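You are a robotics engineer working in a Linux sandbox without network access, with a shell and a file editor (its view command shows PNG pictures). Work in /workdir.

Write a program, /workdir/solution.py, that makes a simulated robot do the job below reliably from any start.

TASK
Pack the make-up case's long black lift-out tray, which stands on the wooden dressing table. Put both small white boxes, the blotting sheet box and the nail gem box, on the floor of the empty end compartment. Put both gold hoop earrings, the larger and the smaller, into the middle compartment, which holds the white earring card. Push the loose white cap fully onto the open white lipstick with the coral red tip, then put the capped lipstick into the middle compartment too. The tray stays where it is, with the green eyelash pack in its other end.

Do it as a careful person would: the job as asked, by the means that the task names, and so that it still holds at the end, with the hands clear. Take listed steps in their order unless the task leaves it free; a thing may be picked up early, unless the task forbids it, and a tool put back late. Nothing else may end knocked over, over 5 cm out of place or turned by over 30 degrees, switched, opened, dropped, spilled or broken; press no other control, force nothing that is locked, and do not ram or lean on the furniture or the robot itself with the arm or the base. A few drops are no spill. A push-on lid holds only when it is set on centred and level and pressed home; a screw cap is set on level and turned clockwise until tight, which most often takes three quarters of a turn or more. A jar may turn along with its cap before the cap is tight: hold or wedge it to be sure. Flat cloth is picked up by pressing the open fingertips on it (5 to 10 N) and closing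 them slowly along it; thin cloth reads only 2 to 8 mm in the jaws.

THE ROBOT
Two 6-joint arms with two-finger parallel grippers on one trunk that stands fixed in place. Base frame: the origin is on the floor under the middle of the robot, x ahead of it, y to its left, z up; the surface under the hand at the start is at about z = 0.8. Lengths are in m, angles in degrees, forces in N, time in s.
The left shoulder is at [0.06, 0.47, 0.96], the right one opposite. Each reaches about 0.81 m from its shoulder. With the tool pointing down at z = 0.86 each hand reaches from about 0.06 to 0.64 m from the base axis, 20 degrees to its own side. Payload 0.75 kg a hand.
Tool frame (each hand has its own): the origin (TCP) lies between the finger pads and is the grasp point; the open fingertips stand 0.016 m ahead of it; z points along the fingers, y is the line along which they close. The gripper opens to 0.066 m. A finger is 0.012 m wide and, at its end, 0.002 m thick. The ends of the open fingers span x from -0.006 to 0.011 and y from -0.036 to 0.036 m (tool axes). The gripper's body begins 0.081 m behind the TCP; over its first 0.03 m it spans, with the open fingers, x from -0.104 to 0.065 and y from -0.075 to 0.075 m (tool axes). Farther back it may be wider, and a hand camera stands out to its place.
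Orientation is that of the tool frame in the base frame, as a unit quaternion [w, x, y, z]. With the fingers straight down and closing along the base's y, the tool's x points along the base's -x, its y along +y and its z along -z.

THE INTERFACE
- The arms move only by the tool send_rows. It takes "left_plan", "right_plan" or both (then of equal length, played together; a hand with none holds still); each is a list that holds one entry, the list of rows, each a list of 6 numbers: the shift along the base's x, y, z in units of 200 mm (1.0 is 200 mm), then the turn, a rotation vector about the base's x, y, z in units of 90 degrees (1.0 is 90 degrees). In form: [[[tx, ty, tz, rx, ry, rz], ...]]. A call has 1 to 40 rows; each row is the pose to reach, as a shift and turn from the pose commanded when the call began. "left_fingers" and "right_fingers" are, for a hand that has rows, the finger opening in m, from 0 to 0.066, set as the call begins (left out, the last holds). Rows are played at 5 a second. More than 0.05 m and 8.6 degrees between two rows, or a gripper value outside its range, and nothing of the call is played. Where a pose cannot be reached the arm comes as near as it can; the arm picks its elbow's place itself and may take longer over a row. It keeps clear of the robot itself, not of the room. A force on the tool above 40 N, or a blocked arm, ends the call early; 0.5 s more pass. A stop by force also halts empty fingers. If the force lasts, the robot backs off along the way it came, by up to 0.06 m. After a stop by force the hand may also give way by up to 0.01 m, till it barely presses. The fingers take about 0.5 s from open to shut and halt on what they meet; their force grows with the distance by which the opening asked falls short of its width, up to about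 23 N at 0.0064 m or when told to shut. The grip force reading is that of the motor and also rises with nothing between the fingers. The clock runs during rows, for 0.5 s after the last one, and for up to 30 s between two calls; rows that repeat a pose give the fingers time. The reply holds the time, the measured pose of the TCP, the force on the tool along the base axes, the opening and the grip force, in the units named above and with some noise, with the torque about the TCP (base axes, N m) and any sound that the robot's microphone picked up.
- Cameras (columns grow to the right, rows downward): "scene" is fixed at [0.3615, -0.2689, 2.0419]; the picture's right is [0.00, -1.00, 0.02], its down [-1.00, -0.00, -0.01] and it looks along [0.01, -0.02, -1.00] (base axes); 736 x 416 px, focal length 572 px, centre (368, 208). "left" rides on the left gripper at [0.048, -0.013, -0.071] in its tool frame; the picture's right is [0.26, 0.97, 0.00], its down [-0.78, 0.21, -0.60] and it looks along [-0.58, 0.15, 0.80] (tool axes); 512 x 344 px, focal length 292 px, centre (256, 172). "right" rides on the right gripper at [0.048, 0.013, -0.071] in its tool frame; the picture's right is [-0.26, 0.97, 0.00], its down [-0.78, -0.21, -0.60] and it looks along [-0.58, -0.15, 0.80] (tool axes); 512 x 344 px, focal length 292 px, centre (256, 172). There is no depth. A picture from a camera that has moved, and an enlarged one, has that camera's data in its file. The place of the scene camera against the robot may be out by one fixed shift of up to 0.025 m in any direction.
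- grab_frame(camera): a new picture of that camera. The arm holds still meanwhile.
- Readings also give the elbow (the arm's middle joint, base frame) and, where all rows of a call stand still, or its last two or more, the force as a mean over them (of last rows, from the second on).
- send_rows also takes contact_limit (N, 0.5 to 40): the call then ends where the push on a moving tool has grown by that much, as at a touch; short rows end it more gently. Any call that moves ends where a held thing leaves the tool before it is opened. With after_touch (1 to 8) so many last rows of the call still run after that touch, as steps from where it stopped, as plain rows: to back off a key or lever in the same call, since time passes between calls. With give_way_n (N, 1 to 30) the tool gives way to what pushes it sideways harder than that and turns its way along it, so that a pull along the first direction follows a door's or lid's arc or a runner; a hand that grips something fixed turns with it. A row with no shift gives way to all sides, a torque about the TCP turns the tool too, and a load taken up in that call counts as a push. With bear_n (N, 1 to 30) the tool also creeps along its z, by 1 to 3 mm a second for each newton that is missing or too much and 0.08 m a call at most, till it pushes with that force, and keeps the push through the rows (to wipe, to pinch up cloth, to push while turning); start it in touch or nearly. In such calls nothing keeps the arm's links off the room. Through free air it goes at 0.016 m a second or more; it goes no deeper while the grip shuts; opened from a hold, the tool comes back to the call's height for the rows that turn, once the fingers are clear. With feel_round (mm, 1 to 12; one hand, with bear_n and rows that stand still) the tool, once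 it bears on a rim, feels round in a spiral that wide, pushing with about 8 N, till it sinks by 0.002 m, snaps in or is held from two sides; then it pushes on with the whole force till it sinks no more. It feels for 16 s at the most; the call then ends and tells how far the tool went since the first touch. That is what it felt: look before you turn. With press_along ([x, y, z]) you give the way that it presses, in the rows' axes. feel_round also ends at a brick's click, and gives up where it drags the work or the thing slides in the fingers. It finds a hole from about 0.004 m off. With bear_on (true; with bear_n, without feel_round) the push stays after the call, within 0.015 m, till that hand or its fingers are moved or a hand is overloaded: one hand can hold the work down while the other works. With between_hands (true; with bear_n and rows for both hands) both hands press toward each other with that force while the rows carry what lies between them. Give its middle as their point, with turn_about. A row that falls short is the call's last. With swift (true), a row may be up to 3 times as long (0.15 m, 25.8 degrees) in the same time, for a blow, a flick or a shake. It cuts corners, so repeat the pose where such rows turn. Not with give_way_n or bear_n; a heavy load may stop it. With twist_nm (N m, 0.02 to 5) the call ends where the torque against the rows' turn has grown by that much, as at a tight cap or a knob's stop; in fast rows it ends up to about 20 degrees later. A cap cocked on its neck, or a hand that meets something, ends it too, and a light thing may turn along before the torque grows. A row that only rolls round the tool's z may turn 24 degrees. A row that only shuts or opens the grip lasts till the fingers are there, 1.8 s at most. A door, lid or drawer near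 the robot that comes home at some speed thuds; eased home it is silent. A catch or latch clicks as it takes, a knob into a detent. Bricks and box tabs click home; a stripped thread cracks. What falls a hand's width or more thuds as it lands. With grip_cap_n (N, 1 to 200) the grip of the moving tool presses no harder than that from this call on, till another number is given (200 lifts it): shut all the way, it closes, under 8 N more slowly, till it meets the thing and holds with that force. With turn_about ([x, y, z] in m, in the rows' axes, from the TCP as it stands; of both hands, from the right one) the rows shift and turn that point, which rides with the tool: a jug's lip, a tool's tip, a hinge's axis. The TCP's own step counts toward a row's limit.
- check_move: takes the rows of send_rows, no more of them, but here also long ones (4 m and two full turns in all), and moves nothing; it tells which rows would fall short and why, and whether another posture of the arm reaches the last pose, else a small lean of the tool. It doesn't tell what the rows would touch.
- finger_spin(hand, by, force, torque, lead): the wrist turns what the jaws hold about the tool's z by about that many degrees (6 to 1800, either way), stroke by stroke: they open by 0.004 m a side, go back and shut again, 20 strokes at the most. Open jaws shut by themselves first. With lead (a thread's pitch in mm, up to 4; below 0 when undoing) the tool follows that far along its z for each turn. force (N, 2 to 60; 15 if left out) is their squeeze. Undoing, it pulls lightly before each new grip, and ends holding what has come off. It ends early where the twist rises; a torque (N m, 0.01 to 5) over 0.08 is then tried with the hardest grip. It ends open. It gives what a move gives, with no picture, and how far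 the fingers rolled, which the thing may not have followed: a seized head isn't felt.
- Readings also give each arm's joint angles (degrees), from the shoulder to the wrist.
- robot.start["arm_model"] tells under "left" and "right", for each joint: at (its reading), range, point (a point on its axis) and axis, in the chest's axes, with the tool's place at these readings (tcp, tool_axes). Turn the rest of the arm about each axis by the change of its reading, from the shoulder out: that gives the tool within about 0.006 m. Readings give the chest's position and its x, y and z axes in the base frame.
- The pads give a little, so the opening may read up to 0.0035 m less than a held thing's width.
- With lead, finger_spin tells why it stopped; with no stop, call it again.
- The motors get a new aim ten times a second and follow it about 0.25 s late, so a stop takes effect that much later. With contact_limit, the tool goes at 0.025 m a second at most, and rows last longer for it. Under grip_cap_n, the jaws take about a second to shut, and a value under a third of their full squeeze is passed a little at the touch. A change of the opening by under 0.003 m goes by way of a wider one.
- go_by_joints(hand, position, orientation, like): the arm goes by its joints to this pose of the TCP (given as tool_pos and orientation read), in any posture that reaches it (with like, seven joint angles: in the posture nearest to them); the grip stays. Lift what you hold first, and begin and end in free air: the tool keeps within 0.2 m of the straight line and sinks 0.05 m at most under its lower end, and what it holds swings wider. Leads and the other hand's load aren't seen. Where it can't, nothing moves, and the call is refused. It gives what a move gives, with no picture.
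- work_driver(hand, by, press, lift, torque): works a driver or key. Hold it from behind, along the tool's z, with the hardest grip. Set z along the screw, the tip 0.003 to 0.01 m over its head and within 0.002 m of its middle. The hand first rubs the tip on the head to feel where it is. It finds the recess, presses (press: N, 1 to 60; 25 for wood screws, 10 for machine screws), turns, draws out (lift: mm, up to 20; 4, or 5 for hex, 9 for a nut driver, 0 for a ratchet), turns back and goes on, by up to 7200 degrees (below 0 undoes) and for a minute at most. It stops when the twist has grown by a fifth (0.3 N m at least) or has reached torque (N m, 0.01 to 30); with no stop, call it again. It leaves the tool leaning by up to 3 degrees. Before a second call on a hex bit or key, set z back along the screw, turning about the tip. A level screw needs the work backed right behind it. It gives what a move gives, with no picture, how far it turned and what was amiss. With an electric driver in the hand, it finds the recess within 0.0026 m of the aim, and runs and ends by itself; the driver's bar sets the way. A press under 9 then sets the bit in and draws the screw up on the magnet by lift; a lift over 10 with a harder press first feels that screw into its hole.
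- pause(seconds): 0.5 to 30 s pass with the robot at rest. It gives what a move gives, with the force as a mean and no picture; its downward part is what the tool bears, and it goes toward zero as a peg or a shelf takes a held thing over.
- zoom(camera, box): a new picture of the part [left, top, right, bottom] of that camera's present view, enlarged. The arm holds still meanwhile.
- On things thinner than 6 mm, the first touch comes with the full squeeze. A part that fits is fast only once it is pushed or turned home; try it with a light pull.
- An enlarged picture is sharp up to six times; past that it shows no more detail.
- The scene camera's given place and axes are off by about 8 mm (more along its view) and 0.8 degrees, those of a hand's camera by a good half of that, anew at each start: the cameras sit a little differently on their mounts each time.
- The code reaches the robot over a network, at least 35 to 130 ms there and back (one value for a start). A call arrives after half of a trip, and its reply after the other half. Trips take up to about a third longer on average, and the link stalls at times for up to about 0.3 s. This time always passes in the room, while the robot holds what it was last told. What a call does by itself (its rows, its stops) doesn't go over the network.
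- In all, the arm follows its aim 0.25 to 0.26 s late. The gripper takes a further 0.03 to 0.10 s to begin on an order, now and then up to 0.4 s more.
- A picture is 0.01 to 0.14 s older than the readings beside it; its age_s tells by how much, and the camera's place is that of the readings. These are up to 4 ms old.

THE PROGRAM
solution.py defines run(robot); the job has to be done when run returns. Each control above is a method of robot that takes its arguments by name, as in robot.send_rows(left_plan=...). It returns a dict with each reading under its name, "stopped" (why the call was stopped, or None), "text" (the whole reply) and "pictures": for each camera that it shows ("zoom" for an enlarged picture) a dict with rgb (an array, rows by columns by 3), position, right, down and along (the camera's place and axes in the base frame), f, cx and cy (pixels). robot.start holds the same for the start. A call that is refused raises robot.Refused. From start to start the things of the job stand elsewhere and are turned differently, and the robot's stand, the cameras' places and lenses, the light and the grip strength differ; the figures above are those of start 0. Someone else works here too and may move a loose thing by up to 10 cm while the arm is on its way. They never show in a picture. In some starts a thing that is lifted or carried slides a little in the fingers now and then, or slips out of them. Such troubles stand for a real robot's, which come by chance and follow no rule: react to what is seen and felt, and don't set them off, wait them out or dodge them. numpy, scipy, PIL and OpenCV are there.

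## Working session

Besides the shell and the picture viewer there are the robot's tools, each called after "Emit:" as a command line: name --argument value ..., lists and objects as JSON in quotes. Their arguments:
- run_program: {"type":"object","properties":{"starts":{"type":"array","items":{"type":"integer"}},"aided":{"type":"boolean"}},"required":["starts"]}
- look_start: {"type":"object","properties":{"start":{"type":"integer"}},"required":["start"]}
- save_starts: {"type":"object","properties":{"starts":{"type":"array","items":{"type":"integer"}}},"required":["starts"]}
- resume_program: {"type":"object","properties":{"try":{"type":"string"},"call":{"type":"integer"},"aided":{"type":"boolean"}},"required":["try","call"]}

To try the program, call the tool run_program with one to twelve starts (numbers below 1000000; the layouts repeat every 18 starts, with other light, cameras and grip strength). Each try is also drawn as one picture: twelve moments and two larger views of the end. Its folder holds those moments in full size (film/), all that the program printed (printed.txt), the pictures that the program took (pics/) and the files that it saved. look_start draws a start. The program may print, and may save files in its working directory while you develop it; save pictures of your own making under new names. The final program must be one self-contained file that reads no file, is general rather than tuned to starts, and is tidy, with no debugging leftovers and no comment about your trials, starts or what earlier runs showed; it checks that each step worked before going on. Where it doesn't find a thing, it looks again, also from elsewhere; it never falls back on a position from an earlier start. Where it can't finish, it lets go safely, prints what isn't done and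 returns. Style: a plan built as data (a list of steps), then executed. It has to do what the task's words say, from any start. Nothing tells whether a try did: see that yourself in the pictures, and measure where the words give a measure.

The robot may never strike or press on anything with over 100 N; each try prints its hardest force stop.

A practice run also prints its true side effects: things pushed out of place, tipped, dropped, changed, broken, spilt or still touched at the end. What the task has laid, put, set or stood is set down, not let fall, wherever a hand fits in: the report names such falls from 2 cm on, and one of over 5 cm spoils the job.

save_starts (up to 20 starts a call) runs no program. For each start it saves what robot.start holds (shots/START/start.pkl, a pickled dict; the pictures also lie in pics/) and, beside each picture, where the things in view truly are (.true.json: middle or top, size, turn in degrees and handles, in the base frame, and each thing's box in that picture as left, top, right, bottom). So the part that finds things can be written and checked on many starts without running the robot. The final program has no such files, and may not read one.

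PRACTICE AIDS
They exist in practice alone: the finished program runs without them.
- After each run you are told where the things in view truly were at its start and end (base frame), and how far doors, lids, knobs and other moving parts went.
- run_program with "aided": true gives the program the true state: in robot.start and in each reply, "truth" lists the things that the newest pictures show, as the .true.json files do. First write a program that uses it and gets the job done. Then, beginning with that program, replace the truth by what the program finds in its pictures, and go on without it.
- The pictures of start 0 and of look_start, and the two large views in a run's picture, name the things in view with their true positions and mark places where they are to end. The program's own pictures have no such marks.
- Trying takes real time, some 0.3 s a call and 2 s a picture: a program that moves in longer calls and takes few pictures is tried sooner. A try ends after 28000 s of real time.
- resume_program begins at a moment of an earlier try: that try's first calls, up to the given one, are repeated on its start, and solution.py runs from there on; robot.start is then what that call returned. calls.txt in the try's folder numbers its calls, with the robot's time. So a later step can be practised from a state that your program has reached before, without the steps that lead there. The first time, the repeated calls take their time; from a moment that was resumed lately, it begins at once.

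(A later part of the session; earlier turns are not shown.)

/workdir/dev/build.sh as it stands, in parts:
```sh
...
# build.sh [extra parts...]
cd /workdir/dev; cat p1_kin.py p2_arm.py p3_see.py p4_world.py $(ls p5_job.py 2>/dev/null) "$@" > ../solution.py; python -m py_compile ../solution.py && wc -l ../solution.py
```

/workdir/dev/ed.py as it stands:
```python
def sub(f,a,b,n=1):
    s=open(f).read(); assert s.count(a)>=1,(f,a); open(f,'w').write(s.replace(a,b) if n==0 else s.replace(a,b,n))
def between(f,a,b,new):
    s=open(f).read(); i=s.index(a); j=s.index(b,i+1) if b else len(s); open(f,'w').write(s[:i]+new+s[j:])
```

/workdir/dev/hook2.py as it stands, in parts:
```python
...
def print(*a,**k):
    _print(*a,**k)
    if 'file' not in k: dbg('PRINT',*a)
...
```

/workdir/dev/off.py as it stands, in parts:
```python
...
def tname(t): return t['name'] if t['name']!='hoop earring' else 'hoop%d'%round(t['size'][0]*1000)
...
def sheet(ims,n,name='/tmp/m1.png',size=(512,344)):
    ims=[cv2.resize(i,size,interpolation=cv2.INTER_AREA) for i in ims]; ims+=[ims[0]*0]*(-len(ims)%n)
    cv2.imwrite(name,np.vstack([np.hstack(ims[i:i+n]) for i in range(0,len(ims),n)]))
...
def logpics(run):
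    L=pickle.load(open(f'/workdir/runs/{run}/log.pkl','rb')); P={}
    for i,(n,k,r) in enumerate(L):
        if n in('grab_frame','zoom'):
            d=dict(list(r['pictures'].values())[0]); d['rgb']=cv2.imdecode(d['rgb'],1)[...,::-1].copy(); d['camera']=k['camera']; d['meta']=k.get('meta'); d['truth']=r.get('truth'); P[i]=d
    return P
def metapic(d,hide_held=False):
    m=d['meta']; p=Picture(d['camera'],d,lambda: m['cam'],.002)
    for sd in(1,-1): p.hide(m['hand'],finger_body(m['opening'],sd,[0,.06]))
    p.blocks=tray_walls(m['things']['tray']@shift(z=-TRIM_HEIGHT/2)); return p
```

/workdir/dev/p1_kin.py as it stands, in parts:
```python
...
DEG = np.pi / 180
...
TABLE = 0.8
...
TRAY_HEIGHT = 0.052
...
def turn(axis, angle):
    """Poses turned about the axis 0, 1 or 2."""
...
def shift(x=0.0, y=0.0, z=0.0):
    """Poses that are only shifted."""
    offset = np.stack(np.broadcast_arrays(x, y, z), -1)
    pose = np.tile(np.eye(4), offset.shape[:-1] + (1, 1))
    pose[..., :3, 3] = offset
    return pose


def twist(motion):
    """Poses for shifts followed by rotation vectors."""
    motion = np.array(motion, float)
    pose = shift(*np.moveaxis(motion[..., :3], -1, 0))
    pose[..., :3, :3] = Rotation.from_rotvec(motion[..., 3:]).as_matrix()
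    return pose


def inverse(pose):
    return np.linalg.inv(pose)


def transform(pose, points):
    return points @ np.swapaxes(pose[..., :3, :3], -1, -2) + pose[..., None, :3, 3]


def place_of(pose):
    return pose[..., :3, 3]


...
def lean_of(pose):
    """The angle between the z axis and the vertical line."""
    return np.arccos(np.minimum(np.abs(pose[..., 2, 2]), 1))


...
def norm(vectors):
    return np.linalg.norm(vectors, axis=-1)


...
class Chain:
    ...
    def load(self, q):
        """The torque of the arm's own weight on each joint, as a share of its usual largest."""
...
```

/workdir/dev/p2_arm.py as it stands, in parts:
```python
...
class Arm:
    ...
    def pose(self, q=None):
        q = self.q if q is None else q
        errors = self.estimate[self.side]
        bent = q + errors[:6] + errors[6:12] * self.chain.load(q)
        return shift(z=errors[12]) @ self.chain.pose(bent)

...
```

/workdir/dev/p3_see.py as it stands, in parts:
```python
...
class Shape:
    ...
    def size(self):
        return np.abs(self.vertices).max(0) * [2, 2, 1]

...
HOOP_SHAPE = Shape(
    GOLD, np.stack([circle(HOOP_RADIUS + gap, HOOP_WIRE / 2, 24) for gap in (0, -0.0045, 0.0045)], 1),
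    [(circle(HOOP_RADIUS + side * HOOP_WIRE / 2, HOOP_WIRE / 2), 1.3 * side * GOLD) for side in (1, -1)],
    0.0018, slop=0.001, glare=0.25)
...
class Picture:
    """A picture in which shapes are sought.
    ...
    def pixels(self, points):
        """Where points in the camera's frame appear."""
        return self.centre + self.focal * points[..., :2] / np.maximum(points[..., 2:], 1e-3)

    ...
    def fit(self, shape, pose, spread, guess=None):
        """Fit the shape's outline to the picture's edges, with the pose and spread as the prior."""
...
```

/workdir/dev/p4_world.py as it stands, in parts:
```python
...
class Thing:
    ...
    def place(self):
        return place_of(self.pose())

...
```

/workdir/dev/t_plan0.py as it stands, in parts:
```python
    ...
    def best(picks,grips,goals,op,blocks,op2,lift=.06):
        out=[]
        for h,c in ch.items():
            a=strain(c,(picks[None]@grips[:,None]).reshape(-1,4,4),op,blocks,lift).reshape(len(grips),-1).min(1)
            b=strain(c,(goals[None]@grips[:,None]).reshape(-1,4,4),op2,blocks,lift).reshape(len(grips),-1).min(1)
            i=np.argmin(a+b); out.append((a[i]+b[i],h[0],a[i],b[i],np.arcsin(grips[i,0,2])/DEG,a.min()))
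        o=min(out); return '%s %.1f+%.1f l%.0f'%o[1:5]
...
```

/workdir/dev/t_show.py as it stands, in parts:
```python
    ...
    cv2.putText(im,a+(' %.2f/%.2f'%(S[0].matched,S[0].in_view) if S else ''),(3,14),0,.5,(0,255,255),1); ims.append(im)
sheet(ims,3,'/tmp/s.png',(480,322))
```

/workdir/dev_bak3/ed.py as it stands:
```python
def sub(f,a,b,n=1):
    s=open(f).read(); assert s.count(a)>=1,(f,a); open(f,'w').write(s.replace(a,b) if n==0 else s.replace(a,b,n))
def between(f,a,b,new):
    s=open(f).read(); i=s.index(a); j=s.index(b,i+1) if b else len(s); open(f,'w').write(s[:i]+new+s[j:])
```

Emit:
run_program --starts '[33,29,31,32,41,37,43,46]' --aided true

```text
start 33: the program ran to its end; ended at 335 s after 216 calls; force stops 0; side effects: hoop was dropped, not set down; hoop was dropped, not set down; hoop earring was let fall 8 cm into its place; hoop earring was let fall 7 cm into its place; picture: runs/019_start33/film.png
truly, at the start (base frame, m): blotting sheet box middle [0.259, 0.327, 0.811], turned -45.0 degrees; lift-out tray card compartment top [0.346, 0.155, 0.803], turned -103.0 degrees; nail gem box middle [0.419, 0.297, 0.811], turned -25.0 degrees; hoop earring middle [0.548, -0.359, 0.802], turned 146.0 degrees; lift-out tray jewellery compartment top [0.319, 0.039, 0.803], turned -103.0 degrees; hoop earring middle [0.564, 0.066, 0.802], turned -104.0 degrees; lipstick middle [0.326, -0.383, 0.833], turned 1.0 degrees; lift-out tray middle [0.319, 0.039, 0.826], turned -103.0 degrees; earring card middle [0.346, 0.033, 0.803], turned -89.0 degrees; make-up case upper plain-side tray middle [0.672, -0.193, 1.045], slid to 0.0 (shut 0.0, open 0.115); make-up case plain lid middle [0.672, -0.229, 1.139], turned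 to -0.0 degrees (shut 0.0, open 92.0); lipstick cap middle [0.27, -0.3, 0.823], turned -90.0 degrees; false eyelash pack middle [0.292, -0.077, 0.812], turned -101.0 degrees; make-up case left latch middle [0.532, -0.134, 1.267], turned to -0.0 degrees (shut 0.0, open 120.0); bronzer compact lid middle [0.54, 0.2, 0.813], turned to -0.0 degrees (shut 0.0, open 120.0); bronzer compact middle [0.54, 0.2, 0.804], turned -90.0 degrees
truly, at the end (base frame, m): blotting sheet box middle [0.329, 0.16, 0.814], turned -103.0 degrees; lift-out tray card compartment top [0.347, 0.155, 0.803], turned -103.0 degrees; nail gem box middle [0.389, 0.143, 0.814], turned -103.0 degrees; hoop earring middle [0.372, -0.09, 0.83], turned 88.0 degrees; lift-out tray jewellery compartment top [0.319, 0.039, 0.803], turned -103.0 degrees; hoop earring middle [0.263, -0.094, 0.821], turned -148.0 degrees; lipstick middle [0.326, -0.383, 0.833], turned 1.0 degrees; lipstick cap middle [0.27, -0.3, 0.823], turned -90.0 degrees; false eyelash pack middle [0.292, -0.077, 0.812], turned -101.0 degrees; lift-out tray middle [0.319, 0.039, 0.826], turned -103.0 degrees; earring card middle [0.347, 0.032, 0.803], turned -89.0 degrees
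truly, parts that move: make-up case upper plain-side tray slides from 0 (shut) to 115 (open) mm: 0 at the start, 0 to 0 on the way, 0 at the end; make-up case plain lid turns from 0 (shut) to 92 (open) degrees: -0 at the start, -0 to -0 on the way, -0 at the end; make-up case left latch turns from 0 (shut) to 120 (open) degrees: -0 at the start, -0 to -0 on the way, -0 at the end; bronzer compact lid turns from 0 (shut) to 120 (open) degrees: -0 at the start, -0 to -0 on the way, -0 at the end; make-up case handle lid turns from 0 (shut) to 92 (open) degrees: -0 at the start, -0 to -0 on the way, -0 at the end; straightener arm turns from 0 (shut) to 7 (open) degrees: -0 at the start, -0 to -0 on the way, -0 at the end

start 29: the program ran to its end; ended at 304 s after 207 calls; force stops 0; side effects: hoop was dropped, not set down; hoop earring was let fall 7 cm into its place; hoop earring was let fall 4 cm into its place; picture: runs/019_start29/film.png
truly, at the start (base frame, m): blotting sheet box middle [0.448, 0.368, 0.811], turned -52.0 degrees; lift-out tray card compartment top [0.409, 0.082, 0.803], turned -102.0 degrees; nail gem box middle [0.458, 0.241, 0.811], turned 177.0 degrees; hoop earring middle [0.489, -0.292, 0.802], turned -10.0 degrees; lift-out tray jewellery compartment top [0.385, -0.035, 0.803], turned -102.0 degrees; hoop earring middle [0.591, 0.123, 0.802], turned -165.0 degrees; lipstick middle [0.387, -0.388, 0.833], turned -147.0 degrees; lipstick cap middle [0.32, -0.25, 0.823], turned -90.0 degrees; false eyelash pack middle [0.361, -0.152, 0.812], turned -100.0 degrees; lift-out tray middle [0.385, -0.035, 0.826], turned -102.0 degrees; earring card middle [0.412, -0.041, 0.803], turned -88.0 degrees; make-up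 case left latch middle [0.582, -0.084, 1.267], turned to -0.0 degrees (shut 0.0, open 120.0); eyeshadow palette lid middle [0.656, -0.142, 1.052], turned to -0.0 degrees (shut 0.0, open 120.0); make-up case plain lid middle [0.722, -0.179, 1.139], turned to -0.0 degrees (shut 0.0, open 92.0); make-up case handle lid middle [0.722, 0.018, 1.14], turned to -0.0 degrees (shut 0.0, open 92.0)
truly, at the end (base frame, m): blotting sheet box middle [0.391, 0.085, 0.814], turned -102.0 degrees; lift-out tray card compartment top [0.409, 0.082, 0.803], turned -102.0 degrees; nail gem box middle [0.452, 0.074, 0.814], turned 78.0 degrees; hoop earring middle [0.393, 0.068, 0.827], turned -85.0 degrees; lift-out tray jewellery compartment top [0.385, -0.035, 0.803], turned -102.0 degrees; hoop earring middle [0.368, -0.122, 0.837], turned 169.0 degrees; lipstick middle [0.387, -0.388, 0.833], turned -147.0 degrees; lipstick cap middle [0.32, -0.25, 0.823], turned -90.0 degrees; false eyelash pack middle [0.361, -0.152, 0.812], turned -100.0 degrees; lift-out tray middle [0.385, -0.035, 0.826], turned -102.0 degrees; earring card middle [0.413, -0.041, 0.803], turned -88.0 degrees
truly, parts that move: make-up case left latch turns from 0 (shut) to 120 (open) degrees: -0 at the start, -0 to -0 on the way, -0 at the end; eyeshadow palette lid turns from 0 (shut) to 120 (open) degrees: -0 at the start, -0 to -0 on the way, -0 at the end; make-up case plain lid turns from 0 (shut) to 92 (open) degrees: -0 at the start, -0 to -0 on the way, -0 at the end; make-up case handle lid turns from 0 (shut) to 92 (open) degrees: -0 at the start, -0 to -0 on the way, -0 at the end; bronzer compact lid turns from 0 (shut) to 120 (open) degrees: -0 at the start, -0 to -0 on the way, -0 at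 the end

start 31: the program ran to its end; ended at 388 s after 248 calls; force stops 0; side effects: hoop was dropped, not set down; hoop earring was let fall 5 cm into its place; hoop earring was let fall 6 cm into its place; picture: runs/019_start31/film.png
truly, at the start (base frame, m): blotting sheet box middle [0.319, 0.188, 0.811], turned -11.0 degrees; lift-out tray card compartment top [0.35, 0.039, 0.803], turned -91.0 degrees; nail gem box middle [0.427, 0.18, 0.811], turned -178.0 degrees; hoop earring middle [0.614, -0.471, 0.802], turned -24.0 degrees; lift-out tray jewellery compartment top [0.347, -0.08, 0.803], turned -91.0 degrees; hoop earring middle [0.498, 0.017, 0.802], turned -12.0 degrees; lipstick middle [0.35, -0.501, 0.833], turned 129.0 degrees; lift-out tray middle [0.347, -0.08, 0.826], turned -91.0 degrees; earring card middle [0.375, -0.081, 0.803], turned -77.0 degrees; lipstick cap middle [0.32, -0.35, 0.823], turned -90.0 degrees; false eyelash pack middle [0.344, -0.199, 0.812], turned -89.0 degrees; make-up case left latch middle [0.582, -0.184, 1.267], turned to -0.0 degrees (shut 0.0, open 120.0); bronzer compact lid middle [0.59, 0.15, 0.813], turned to -0.0 degrees (shut 0.0, open 120.0); bronzer compact middle [0.59, 0.15, 0.804], turned -90.0 degrees; make-up case plain lid middle [0.722, -0.279, 1.139], turned to -0.0 degrees (shut 0.0, open 92.0); make-up case upper plain-side tray middle [0.722, -0.243, 1.045], slid to 0.0 (shut 0.0, open 0.115)
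truly, at the end (base frame, m): blotting sheet box middle [0.393, 0.04, 0.814], turned -91.0 degrees; lift-out tray card compartment top [0.349, 0.039, 0.803], turned -91.0 degrees; nail gem box middle [0.33, 0.04, 0.814], turned 89.0 degrees; hoop earring middle [0.304, 0.015, 0.841], turned 6.0 degrees; lift-out tray jewellery compartment top [0.347, -0.08, 0.803], turned -91.0 degrees; lipstick middle [0.35, -0.501, 0.833], turned 129.0 degrees; false eyelash pack middle [0.344, -0.199, 0.812], turned -89.0 degrees; lipstick cap middle [0.32, -0.35, 0.823], turned -90.0 degrees; lift-out tray middle [0.347, -0.08, 0.826], turned -91.0 degrees; earring card middle [0.375, -0.083, 0.803], turned -84.0 degrees
truly, parts that move: make-up case left latch turns from 0 (shut) to 120 (open) degrees: -0 at the start, -0 to -0 on the way, -0 at the end; bronzer compact lid turns from 0 (shut) to 120 (open) degrees: -0 at the start, -0 to -0 on the way, -0 at the end; make-up case plain lid turns from 0 (shut) to 92 (open) degrees: -0 at the start, -0 to -0 on the way, -0 at the end; make-up case upper plain-side tray slides from 0 (shut) to 115 (open) mm: 0 at the start, 0 to 0 on the way, 0 at the end; make-up case handle lid turns from 0 (shut) to 92 (open) degrees: -0 at the start, -0 to -0 on the way, -0 at the end

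start 32: the program ran to its end; ended at 397 s after 259 calls; force stops 0; side effects: hoop was dropped, not set down; hoop was dropped, not set down; hoop earring was let fall 6 cm into its place; hoop earring was let fall 8 cm into its place; picture: runs/019_start32/film.png
truly, at the start (base frame, m): blotting sheet box middle [0.343, 0.249, 0.811], turned 16.0 degrees; lift-out tray card compartment top [0.372, 0.075, 0.803], turned -90.0 degrees; nail gem box middle [0.478, 0.302, 0.811], turned -141.0 degrees; hoop earring middle [0.48, -0.321, 0.802], turned -104.0 degrees; lift-out tray jewellery compartment top [0.371, -0.044, 0.803], turned -90.0 degrees; hoop earring middle [0.527, 0.125, 0.802], turned 92.0 degrees; lipstick middle [0.473, -0.265, 0.833], turned -73.0 degrees; lipstick cap middle [0.32, -0.25, 0.823], turned -90.0 degrees; false eyelash pack middle [0.37, -0.163, 0.812], turned -88.0 degrees; lift-out tray middle [0.371, -0.044, 0.826], turned -90.0 degrees; earring card middle [0.399, -0.044, 0.803], turned -76.0 degrees; make-up case left latch middle [0.582, -0.084, 1.267], turned to -0.0 degrees (shut 0.0, open 120.0); eyeshadow palette lid middle [0.656, -0.142, 1.052], turned to -0.0 degrees (shut 0.0, open 120.0); make-up case plain lid middle [0.722, -0.179, 1.139], turned to -0.0 degrees (shut 0.0, open 92.0); bronzer compact lid middle [0.59, 0.25, 0.813], turned to -0.0 degrees (shut 0.0, open 120.0); bronzer compact middle [0.59, 0.25, 0.804], turned -90.0 degrees
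truly, at the end (base frame, m): blotting sheet box middle [0.413, 0.077, 0.814], turned -90.0 degrees; lift-out tray card compartment top [0.37, 0.076, 0.803], turned -90.0 degrees; nail gem box middle [0.35, 0.077, 0.814], turned 90.0 degrees; hoop earring middle [0.375, -0.132, 0.82], turned -47.0 degrees; lift-out tray jewellery compartment top [0.37, -0.043, 0.803], turned -90.0 degrees; hoop earring middle [0.368, -0.174, 0.823], turned 60.0 degrees; lipstick middle [0.473, -0.265, 0.833], turned -73.0 degrees; lipstick cap middle [0.32, -0.25, 0.823], turned -90.0 degrees; false eyelash pack middle [0.37, -0.162, 0.812], turned -88.0 degrees; lift-out tray middle [0.37, -0.043, 0.826], turned -90.0 degrees; earring card middle [0.397, -0.043, 0.803], turned -77.0 degrees
truly, parts that move: make-up case left latch turns from 0 (shut) to 120 (open) degrees: -0 at the start, -0 to -0 on the way, -0 at the end; eyeshadow palette lid turns from 0 (shut) to 120 (open) degrees: -0 at the start, -0 to -0 on the way, -0 at the end; make-up case plain lid turns from 0 (shut) to 92 (open) degrees: -0 at the start, -0 to -0 on the way, -0 at the end; bronzer compact lid turns from 0 (shut) to 120 (open) degrees: -0 at the start, -0 to -0 on the way, -0 at the end; make-up case handle lid turns from 0 (shut) to 92 (open) degrees: -0 at the start, -0 to -0 on the way, -0 at the end

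start 41: the program ran to its end; ended at 389 s after 256 calls; force stops 0; side effects: hoop was dropped, not set down; hoop was dropped, not set down; hoop earring was let fall 6 cm into its place; hoop earring was let fall 5 cm into its place; picture: runs/019_start41/film.png
truly, at the start (base frame, m): blotting sheet box middle [0.306, 0.246, 0.811], turned 115.0 degrees; lift-out tray card compartment top [0.35, 0.019, 0.803], turned -90.0 degrees; nail gem box middle [0.388, 0.141, 0.811], turned 106.0 degrees; hoop earring middle [0.443, -0.516, 0.802], turned -104.0 degrees; lift-out tray jewellery compartment top [0.35, -0.1, 0.803], turned -90.0 degrees; hoop earring middle [0.477, 0.06, 0.802], turned 86.0 degrees; lipstick middle [0.298, -0.389, 0.833], turned 104.0 degrees; make-up case plain lid middle [0.672, -0.279, 1.139], turned to -0.0 degrees (shut 0.0, open 92.0); lift-out tray middle [0.35, -0.1, 0.826], turned -90.0 degrees; lipstick cap middle [0.27, -0.35, 0.823], turned -90.0 degrees; make-up case left latch middle [0.532, -0.184, 1.267], turned to -0.0 degrees (shut 0.0, open 120.0); earring card middle [0.378, -0.1, 0.803], turned -76.0 degrees; false eyelash pack middle [0.35, -0.219, 0.812], turned -88.0 degrees; make-up case middle [0.672, -0.182, 0.965], turned 0.0 degrees; bronzer compact lid middle [0.54, 0.15, 0.813], turned to -0.0 degrees (shut 0.0, open 120.0); bronzer compact middle [0.54, 0.15, 0.804], turned -90.0 degrees
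truly, at the end (base frame, m): blotting sheet box middle [0.393, 0.02, 0.814], turned 90.0 degrees; lift-out tray card compartment top [0.349, 0.019, 0.803], turned -90.0 degrees; nail gem box middle [0.33, 0.022, 0.814], turned 91.0 degrees; hoop earring middle [0.357, -0.013, 0.839], turned -14.0 degrees; lift-out tray jewellery compartment top [0.349, -0.1, 0.803], turned -90.0 degrees; hoop earring middle [0.363, 0.018, 0.833], turned 92.0 degrees; lipstick middle [0.298, -0.389, 0.833], turned 104.0 degrees; lipstick cap middle [0.27, -0.35, 0.823], turned -90.0 degrees; false eyelash pack middle [0.35, -0.219, 0.812], turned -88.0 degrees; lift-out tray middle [0.349, -0.1, 0.826], turned -90.0 degrees; earring card middle [0.378, -0.1, 0.803], turned -76.0 degrees
truly, parts that move: make-up case plain lid turns from 0 (shut) to 92 (open) degrees: -0 at the start, -0 to -0 on the way, -0 at the end; make-up case left latch turns from 0 (shut) to 120 (open) degrees: -0 at the start, -0 to -0 on the way, -0 at the end; bronzer compact lid turns from 0 (shut) to 120 (open) degrees: -0 at the start, -0 to -0 on the way, -0 at the end; make-up case handle lid turns from 0 (shut) to 92 (open) degrees: -0 at the start, -0 to -0 on the way, -0 at the end; make-up case handle turns from 0 (shut) to 88 (open) degrees: 0 at the start, 0 to 0 on the way, 0 at the end
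While trying to put the second box into the end compartment: the second box isn't seen where it was.

start 37: the program ran to its end; ended at 376 s after 248 calls; force stops 0; side effects: hoop was dropped, not set down; hoop earring was let fall 4 cm into its place; hoop earring was let fall 9 cm into its place; picture: runs/019_start37/film.png
truly, at the start (base frame, m): blotting sheet box middle [0.309, 0.293, 0.811], turned 160.0 degrees; lift-out tray card compartment top [0.354, 0.143, 0.803], turned -99.0 degrees; nail gem box middle [0.427, 0.452, 0.811], turned 64.0 degrees; hoop earring middle [0.499, -0.341, 0.802], turned -79.0 degrees; lift-out tray jewellery compartment top [0.335, 0.025, 0.803], turned -99.0 degrees; hoop earring middle [0.526, 0.204, 0.802], turned -97.0 degrees; lipstick middle [0.33, -0.276, 0.833], turned -17.0 degrees; false eyelash pack middle [0.316, -0.093, 0.812], turned -97.0 degrees; lift-out tray middle [0.335, 0.025, 0.826], turned -99.0 degrees; earring card middle [0.363, 0.021, 0.803], turned -85.0 degrees; make-up case left latch middle [0.532, -0.034, 1.267], turned to -0.0 degrees (shut 0.0, open 120.0); make-up case plain lid middle [0.672, -0.129, 1.139], turned to -0.0 degrees (shut 0.0, open 92.0); make-up case handle lid middle [0.672, 0.068, 1.14], turned to -0.0 degrees (shut 0.0, open 92.0); bronzer compact lid middle [0.54, 0.3, 0.813], turned to -0.0 degrees (shut 0.0, open 120.0); bronzer compact middle [0.54, 0.3, 0.804], turned -90.0 degrees; make-up case middle [0.672, -0.032, 0.965], turned 0.0 degrees
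truly, at the end (base frame, m): blotting sheet box middle [0.334, 0.148, 0.814], turned 81.0 degrees; lift-out tray card compartment top [0.353, 0.143, 0.803], turned -99.0 degrees; nail gem box middle [0.396, 0.134, 0.814], turned -99.0 degrees; hoop earring middle [0.348, -0.134, 0.838], turned -42.0 degrees; lift-out tray jewellery compartment top [0.335, 0.025, 0.803], turned -99.0 degrees; hoop earring middle [0.274, 0.01, 0.831], turned -110.0 degrees; lipstick middle [0.33, -0.276, 0.833], turned -17.0 degrees; lipstick cap middle [0.27, -0.2, 0.823], turned -90.0 degrees; false eyelash pack middle [0.316, -0.092, 0.812], turned -97.0 degrees; lift-out tray middle [0.335, 0.025, 0.826], turned -99.0 degrees; earring card middle [0.364, 0.02, 0.803], turned -86.0 degrees
truly, parts that move: make-up case left latch turns from 0 (shut) to 120 (open) degrees: -0 at the start, -0 to -0 on the way, -0 at the end; make-up case plain lid turns from 0 (shut) to 92 (open) degrees: -0 at the start, -0 to -0 on the way, -0 at the end; make-up case handle lid turns from 0 (shut) to 92 (open) degrees: -0 at the start, -0 to -0 on the way, -0 at the end; bronzer compact lid turns from 0 (shut) to 120 (open) degrees: -0 at the start, -0 to -0 on the way, -0 at the end; straightener arm turns from 0 (shut) to 7 (open) degrees: -0 at the start, -0 to -0 on the way, -0 at the end

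start 43: the program ran to its end; ended at 354 s after 228 calls; force stops 0; side effects: hoop was dropped, not set down; hoop earring was let fall 7 cm into its place; hoop earring was let fall 3 cm into its place; picture: runs/019_start43/film.png
truly, at the start (base frame, m): blotting sheet box middle [0.376, 0.755, 0.811], turned -16.0 degrees; lift-out tray card compartment top [0.332, 0.393, 0.803], turned 91.0 degrees; nail gem box middle [0.451, 0.847, 0.811], turned 170.0 degrees; hoop earring middle [0.609, 0.208, 0.802], turned -53.0 degrees; lift-out tray jewellery compartment top [0.331, 0.512, 0.803], turned 91.0 degrees; hoop earring middle [0.559, 0.633, 0.802], turned -94.0 degrees; lipstick middle [0.392, 0.213, 0.833], turned -6.0 degrees; make-up case left latch middle [0.582, 0.416, 1.267], turned to -0.0 degrees (shut 0.0, open 120.0); foundation jar lid middle [0.63, -0.491, 0.847], turned -75.0 degrees; foundation jar middle [0.63, -0.491, 0.828], turned -75.0 degrees; lipstick cap middle [0.32, 0.25, 0.823], turned -90.0 degrees; perfume bottle cap middle [0.652, -0.602, 0.859], turned -75.0 degrees; lip balm pot lid middle [0.649, -0.537, 0.821], turned -80.0 degrees; hair cream tube middle [0.713, -0.543, 0.967], turned -72.0 degrees; lip balm pot middle [0.649, -0.537, 0.811], turned -80.0 degrees; lift-out tray middle [0.331, 0.512, 0.826], turned 91.0 degrees
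truly, at the end (base frame, m): blotting sheet box middle [0.376, 0.397, 0.814], turned -89.0 degrees; lift-out tray card compartment top [0.333, 0.393, 0.803], turned 91.0 degrees; nail gem box middle [0.312, 0.394, 0.814], turned 91.0 degrees; hoop earring middle [0.369, 0.381, 0.827], turned -44.0 degrees; lift-out tray jewellery compartment top [0.331, 0.512, 0.803], turned 91.0 degrees; hoop earring middle [0.289, 0.441, 0.852], turned -135.0 degrees; lipstick middle [0.392, 0.213, 0.833], turned -6.0 degrees; lipstick cap middle [0.32, 0.25, 0.823], turned -90.0 degrees
truly, parts that move: make-up case left latch turns from 0 (shut) to 120 (open) degrees: -0 at the start, -0 to -0 on the way, -0 at the end; bronzer compact lid turns from 0 (shut) to 120 (open) degrees: -0 at the start, -0 to -0 on the way, -0 at the end; make-up case handle lid turns from 0 (shut) to 92 (open) degrees: -0 at the start, -0 to -0 on the way, -0 at the end; make-up case plain lid turns from 0 (shut) to 92 (open) degrees: -0 at the start, -0 to -0 on the way, -0 at the end

start 46: the program ran to its end; ended at 314 s after 226 calls; force stops 0; side effects: hoop was dropped, not set down; hoop earring was let fall 4 cm into its place; hoop earring was let fall 8 cm into its place; picture: runs/019_start46/film.png
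truly, at the start (base frame, m): blotting sheet box middle [0.33, 0.244, 0.811], turned 31.0 degrees; lift-out tray card compartment top [0.36, 0.038, 0.803], turned -109.0 degrees; nail gem box middle [0.445, 0.191, 0.811], turned -100.0 degrees; hoop earring middle [0.507, -0.386, 0.802], turned -41.0 degrees; lift-out tray jewellery compartment top [0.321, -0.075, 0.803], turned -109.0 degrees; hoop earring middle [0.528, 0.091, 0.802], turned 47.0 degrees; lipstick middle [0.447, -0.303, 0.833], turned -148.0 degrees; lift-out tray middle [0.321, -0.075, 0.826], turned -109.0 degrees; lipstick cap middle [0.27, -0.3, 0.823], turned -90.0 degrees; earring card middle [0.347, -0.084, 0.803], turned -95.0 degrees; false eyelash pack middle [0.282, -0.188, 0.812], turned -107.0 degrees; make-up case left latch middle [0.532, -0.134, 1.267], turned to -0.0 degrees (shut 0.0, open 120.0); bronzer compact lid middle [0.54, 0.2, 0.813], turned to -0.0 degrees (shut 0.0, open 120.0); bronzer compact middle [0.54, 0.2, 0.804], turned -90.0 degrees; make-up case handle lid middle [0.672, -0.032, 1.14], turned to -0.0 degrees (shut 0.0, open 92.0); make-up case plain lid middle [0.672, -0.229, 1.139], turned to -0.0 degrees (shut 0.0, open 92.0)
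truly, at the end (base frame, m): blotting sheet box middle [0.4, 0.027, 0.814], turned -109.0 degrees; lift-out tray card compartment top [0.36, 0.037, 0.803], turned -109.0 degrees; nail gem box middle [0.342, 0.042, 0.814], turned -109.0 degrees; hoop earring middle [0.311, -0.149, 0.841], turned 5.0 degrees; lift-out tray jewellery compartment top [0.321, -0.075, 0.803], turned -109.0 degrees; hoop earring middle [0.366, 0.018, 0.827], turned 56.0 degrees; lipstick middle [0.447, -0.303, 0.833], turned -148.0 degrees; lipstick cap middle [0.27, -0.3, 0.823], turned -90.0 degrees; false eyelash pack middle [0.283, -0.188, 0.812], turned -107.0 degrees; lift-out tray middle [0.321, -0.075, 0.826], turned -109.0 degrees; earring card middle [0.348, -0.084, 0.803], turned -95.0 degrees
truly, parts that move: make-up case left latch turns from 0 (shut) to 120 (open) degrees: -0 at the start, -0 to -0 on the way, -0 at the end; bronzer compact lid turns from 0 (shut) to 120 (open) degrees: -0 at the start, -0 to -0 on the way, -0 at the end; make-up case handle lid turns from 0 (shut) to 92 (open) degrees: -0 at the start, -0 to -0 on the way, -0 at the end; make-up case plain lid turns from 0 (shut) to 92 (open) degrees: -0 at the start, -0 to -0 on the way, -0 at the end
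While trying to put the first box into the end compartment: the first box isn't seen where it was.
```

```bash
cd /workdir/runs; grep -h LANDED 019_*/debug.txt | head -1; grep -E "LANDED|PRINT" 019_*/debug.txt | sed -e 's/{.*//' -e 's/.debug.txt//' | cut -c1-150
```

```text
[160 228] LANDED 151 hoop60 in tray [87.8  1.8 37. ] from [87.3 -1.  95.9] tilt 28 {'name': 'hoop earring', 'centre': [0.368, -0.122, 0.837], 'size': [0.06, 0.06, 0.003], 'yaw': 169.0, 'tilt': 28, 'foot_top_z': [0.82, 0.853]}
019_start29:[160 228] LANDED 151 hoop60 in tray [87.8  1.8 37. ] from [87.3 -1.  95.9] tilt 28 
019_start29:[196 281] LANDED 187 hoop62 in tray [-103.4  -11.5   27. ] from [-113.2  -14.4   99.3] tilt 0 
019_start31:[161 240] LANDED 152 hoop60 in tray [ -2.1 -37.7   5. ] from [  5.5 -37.2  99.5] tilt 0 
019_start31:[197 294] LANDED 188 hoop60 in tray [123.6  51.7  36. ] from [124.2  49.4  99.2] tilt 46 
019_start31:[232 347] LANDED 223 hoop62 in tray [-93.6 -45.8  41. ] from [-94.8 -46.7 101.2] tilt 28 
019_start32:[181 270] LANDED 172 hoop60 in tray [ -1.1 -34.3   5. ] from [  0.  -39.4  98.8] tilt 0 
019_start32:[215 320] LANDED 206 hoop60 in tray [130.    1.2  23. ] from [129.3  -2.4 101.5] tilt 0 
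019_start32:[248 371] LANDED 239 hoop62 in tray [88.2  7.5 20. ] from [ 97.   4. 101.] tilt 30 
019_start33:[154 236] PRINT stopped in row 16 (right hand): the held thing left the tool; the commanded pose is now the measured one
019_start33:[164 243] LANDED 155 hoop62 in tray [115.9  78.5  30. ] from [ 92.8  73.5 104. ] tilt 70 
019_start33:[205 311] LANDED 196 hoop60 in tray [143.1 -27.1  21. ] from [142.7 -27.9  98.1] tilt 13 
019_start37:[166 260] LANDED 157 hoop62 in tray [159.1  39.1  38. ] from [157.5  42.4  99.8] tilt 38 
019_start37:[200 302] LANDED 191 hoop60 in tray [  7.1 -18.6   5. ] from [  4.9 -22.9 100.1] tilt 1 
019_start37:[234 344] LANDED 225 hoop60 in tray [ 28.  -55.8  31. ] from [ 27.4 -58.1 100.1] tilt 67 
019_start41:[123 200] PRINT While trying to put the second box into the end compartment: the second box isn't seen where it was.
019_start41:[212 325] LANDED 203 hoop62 in tray [-88.    6.5  39. ] from [-86.5   7.4 100. ] tilt 25 
019_start41:[246 370] LANDED 237 hoop60 in tray [-119.    12.2   33. ] from [-102.8   13.2   98.4] tilt 12 
019_start43:[155 238] LANDED 146 hoop62 in tray [-133.8  -32.8   27. ] from [-132.6  -48.8   97.4] tilt 0 
019_start43:[176 275] PRINT stopped in row 8 (left hand): the held thing left the tool; the commanded pose is now the measured one
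019_start43:[186 285] LANDED 177 hoop60 in tray [ 117.5 -227.8    2. ] from [ 117.9 -231.5   90.3] tilt 0 
019_start43:[218 332] LANDED 209 hoop60 in tray [-72.4  46.   52. ] from [-72.6  43.8 102.2] tilt 3 
019_start46:[66 104] PRINT While trying to put the first box into the end compartment: the first box isn't seen where it was.
019_start46:[180 249] LANDED 171 hoop60 in tray [-100.8   12.9   27. ] from [-101.8   14.3  102.1] tilt 0 
019_start46:[215 293] LANDED 206 hoop62 in tray [75.2 16.2 41. ] from [71.2 15.8 98.9] tilt 38 
```

```bash
cd /workdir/dev; cat > mkfall.py <<'E'
from off import *
import re
S=[]
for d in sorted(glob.glob('/workdir/runs/019_*')):
    run=d.split('/')[-1]; P=logpics(run); cur=None
    for l in open(d+'/debug.txt'):
        n=int(re.match(r'\[(\d+)',l)[1])
        if 'LANDED' in l: cur=dict(run=run,call=int(l.split('LANDED ')[1].split()[0]),truth=eval(l[l.index('{'):]),pics=[],scene=[P[i] for i in range(n-4,n+1)]); S.append(cur)
        if 'PIC' in l: cur['pics'].append(P[n])
for s in S:
    for d in s['pics']+s['scene']: d['rgb']=cv2.imencode('.jpg',d['rgb'][...,::-1],[1,97])[1]
pickle.dump(S,open('/tmp/fall.pkl','wb')); print(len(S))
ims=[]
for i,s in enumerate(S):
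    d=dict(s['pics'][0]); d['rgb']=cv2.imdecode(d['rgb'],1)[...,::-1]; p=metapic(d); u=p.pixels(transform(inverse(p.locate()),np.array([s['truth']['centre']])))[0].astype(int)
    im=cv2.copyMakeBorder(d['rgb'][...,::-1].copy(),100,100,100,100,0)[u[1]+20:u[1]+180,u[0]+20:u[0]+180]; im=cv2.resize(im,(240,240),interpolation=cv2.INTER_CUBIC)
    cv2.putText(im,'%d t%d'%(i,s['truth']['tilt']),(3,14),0,.5,(255,255,0),1); ims.append(im)
sheet(ims,5,'/tmp/s.png',(240,240))
E
python mkfall.py
```

```text
20
```

View /tmp/s.png

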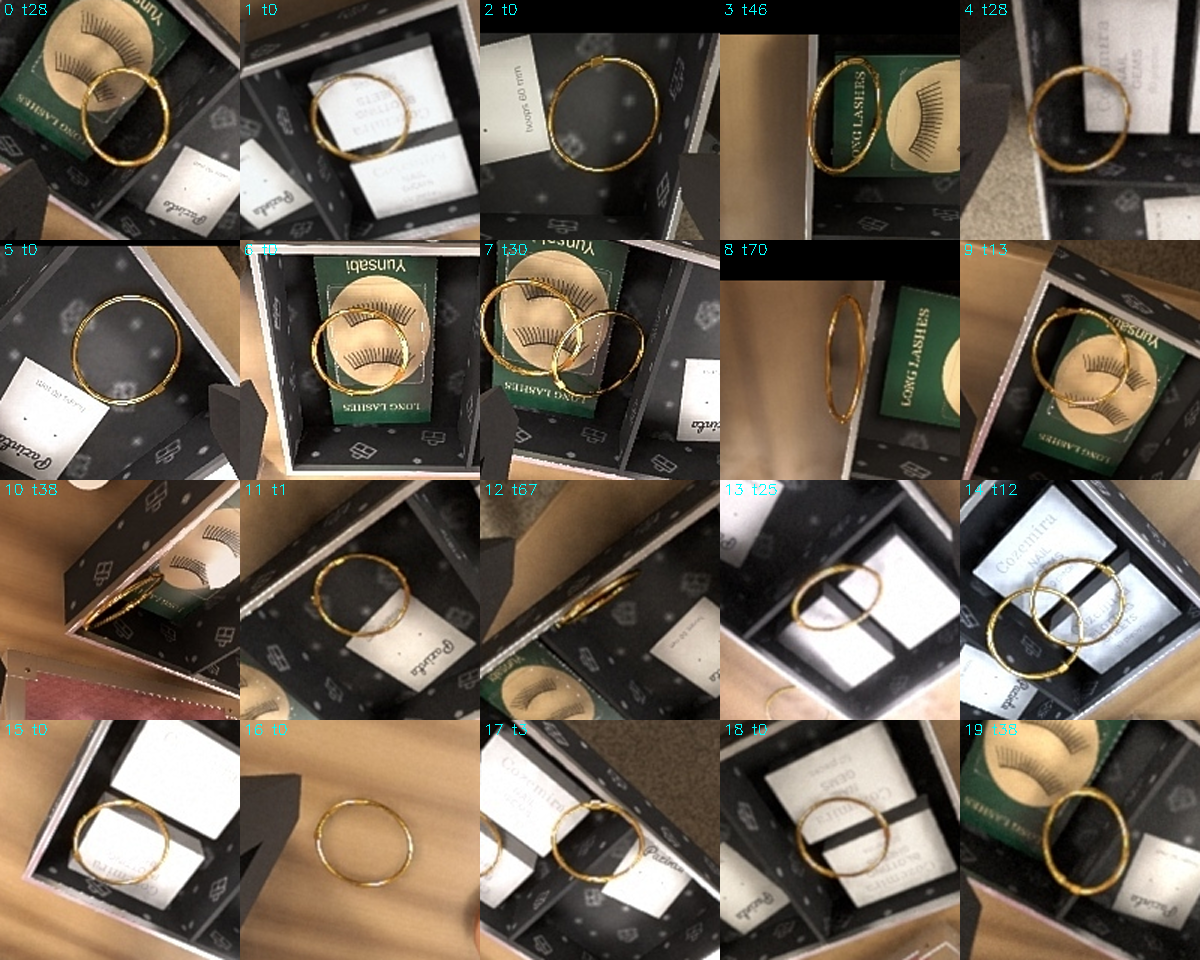

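```bash
cd /workdir/dev; python - <<'E'
from ed import *
open('p3_see.py','a').write('''

def find_tumbled(pictures, shape, place, allowed):
    """The pose round a place, at any height and tilt, that suits all the pictures best."""
    random, reach = Picture.random, 0.07
    x, y, rise, heading, tilt, yaw = random.uniform(
        [-reach, -reach, 0, 0, -0.1, 0], [reach, reach, 1, 2 * np.pi, 1.4, 2 * np.pi], (400000, 6)).T
    lowest = np.sin(tilt) * shape.size[1] / 2
    height = TABLE + lowest + rise * (TRAY_HEIGHT + 0.003 - lowest)
    poses = shift(place[0] + x, place[1] + y, height) @ turn(2, heading) @ turn(0, tilt) @ turn(2, yaw)
    spread = shape.step * np.r_[1, 1, 2, np.full(3, 3 / shape.size[1])]
    for kept, scale in ((600, 1.5), (200, 1), (60, 0.6), (20, 0.3), (5, 0.15), (1, 0)):
        poses = poses[allowed(place_of(poses))]
        scores = sum(picture.scores(shape, poses) for picture in pictures)
        poses = poses[np.argsort(-scores)[:kept]]
        steps = scale * spread * random.standard_normal((kept * 60, 6))
        poses = np.r_[poses, np.repeat(poses, 60, 0) @ twist(steps)]
    return poses[0]
''')
E
cat > t_fall.py <<'E'
from off import *
S=pickle.load(open('/tmp/fall.pkl','rb')); rng=np.random.default_rng(int(sys.argv[1])); K=int(sys.argv[2]); ims=[]
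for i,s in enumerate(S):
    P=[]
    for d in s['pics'][:K]:
        d=dict(d); d['rgb']=cv2.imdecode(d['rgb'],1)[...,::-1]; P.append(metapic(d))
    m=d['meta']; t=s['truth']; c=np.array(t['centre']); off=place_of(m['things']['tray'])[:2]-np.array(m['truth']['lift-out tray']['centre'][:2]); c[:2]+=off
    tw=[np.array(v['centre'])+np.r_[off,0] for k,v in m['truth'].items() if k.startswith('hoop') and k!=tname(t)]
    t0=time.time(); pose=find_tumbled(P,HOOP_SHAPE,c+rng.uniform(-.04,.04,3),lambda p: np.min([norm(p-w) for w in tw]+[np.ones(len(p))],0)>.012)
    G=[p.fit(HOOP_SHAPE,pose,np.diag([.002,.002,.002,.05,.05,0])) for p in P]
    dirs=np.array([(place_of(p.locate())-c)/norm(place_of(p.locate())-c) for p in P])
    print(i,'err',((place_of(pose)+pose[:3,2]*.0013-c)*1e3).round(1),'tilt %.0f/%d'%(lean_of(pose)/DEG,t['tilt']),'scores',np.array([p.scores(HOOP_SHAPE,pose[None])[0] for p in P]),'q',np.array([g.quality for g in G]),'parallax %.0f'%(np.arccos((dirs@dirs.T).min())/DEG),'%.0fs'%(time.time()-t0),flush=True)
E
python t_fall.py 0 3
```

```text
0 err [-3.4  1.3 -0.6] tilt 25/28 scores [0.44 0.47 0.47] q [1.06 1.   0.98] parallax 40 10s
1 err [-0.4  1.2 -2.8] tilt 4/0 scores [0.55 0.54 0.41] q [0.91 1.   0.8 ] parallax 44 10s
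2 err [ 0.1 -0.1 -0.6] tilt 6/0 scores [0.94 0.72 0.74] q [1.21 0.99 1.12] parallax 41 9s
3 err [-2.7 -1.4 -0.4] tilt 52/46 scores [0.6  0.31 0.56] q [1.14 1.03 1.07] parallax 62 7s
4 err [-0.3  0.1 -0.8] tilt 24/28 scores [0.82 0.57 0.64] q [1.05 1.06 0.93] parallax 32 6s
5 err [-0.3 -0.3 -2.2] tilt 5/0 scores [0.76 0.84 0.79] q [1.07 1.14 1.12] parallax 53 6s
6 err [-1.9  0.5 -3.8] tilt 4/0 scores [0.4  0.4  0.56] q [0.85 0.83 0.97] parallax 70 7s
7 err [-2.5 -2.5  0.3] tilt 31/30 scores [0.5  0.34 0.28] q [1.13 0.98 0.96] parallax 44 9s
8 err [-1.5 -1.9 -1. ] tilt 73/70 scores [0.46 0.6  0.28] q [1.22 1.17 1.11] parallax 36 11s
9 err [-2.  -2.5 -2.4] tilt 15/13 scores [0.65 0.59 0.63] q [1.   1.   1.14] parallax 51 10s
10 err [-1.5  0.1  4.2] tilt 30/38 scores [0.16 0.61 0.65] q [0.6  1.09 1.15] parallax 46 8s
11 err [ 0.6 -1.8 -1.5] tilt 2/1 scores [0.77 0.77 0.79] q [1.06 1.22 1.07] parallax 48 9s
12 err [20.5  6.7 18.4] tilt 58/67 scores [0.1  0.17 0.22] q [0.19 0.18 0.23] parallax 17 10s
13 err [ 0.4 -2.1 -1. ] tilt 21/25 scores [0.49 0.47 0.78] q [0.91 0.96 1.12] parallax 63 8s
14 err [-0.3 -1.8 -0.2] tilt 13/12 scores [0.72 0.49 0.33] q [1.05 0.8  0.78] parallax 64 8s
15 err [-0.1  0.1 -1. ] tilt 2/0 scores [0.45 0.36 0.6 ] q [0.86 0.84 0.78] parallax 64 9s
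16 err [-1.7 -0.2  0.5] tilt 1/0 scores [0.44 0.46 0.61] q [0.92 0.9  0.93] parallax 55 9s
17 err [-0.4 -1.9  0.6] tilt 10/3 scores [0.59 0.44 0.1 ] q [1.03 0.81 0.68] parallax 88 8s
18 err [ 0.1 -2.9 -0.2] tilt 2/0 scores [0.47 0.59 0.62] q [1.08 0.94 0.89] parallax 44 8s
19 err [-0.2 -2.1 -1. ] tilt 41/38 scores [0.48 0.63 0.6 ] q [0.99 1.19 0.91] parallax 55 8s
```

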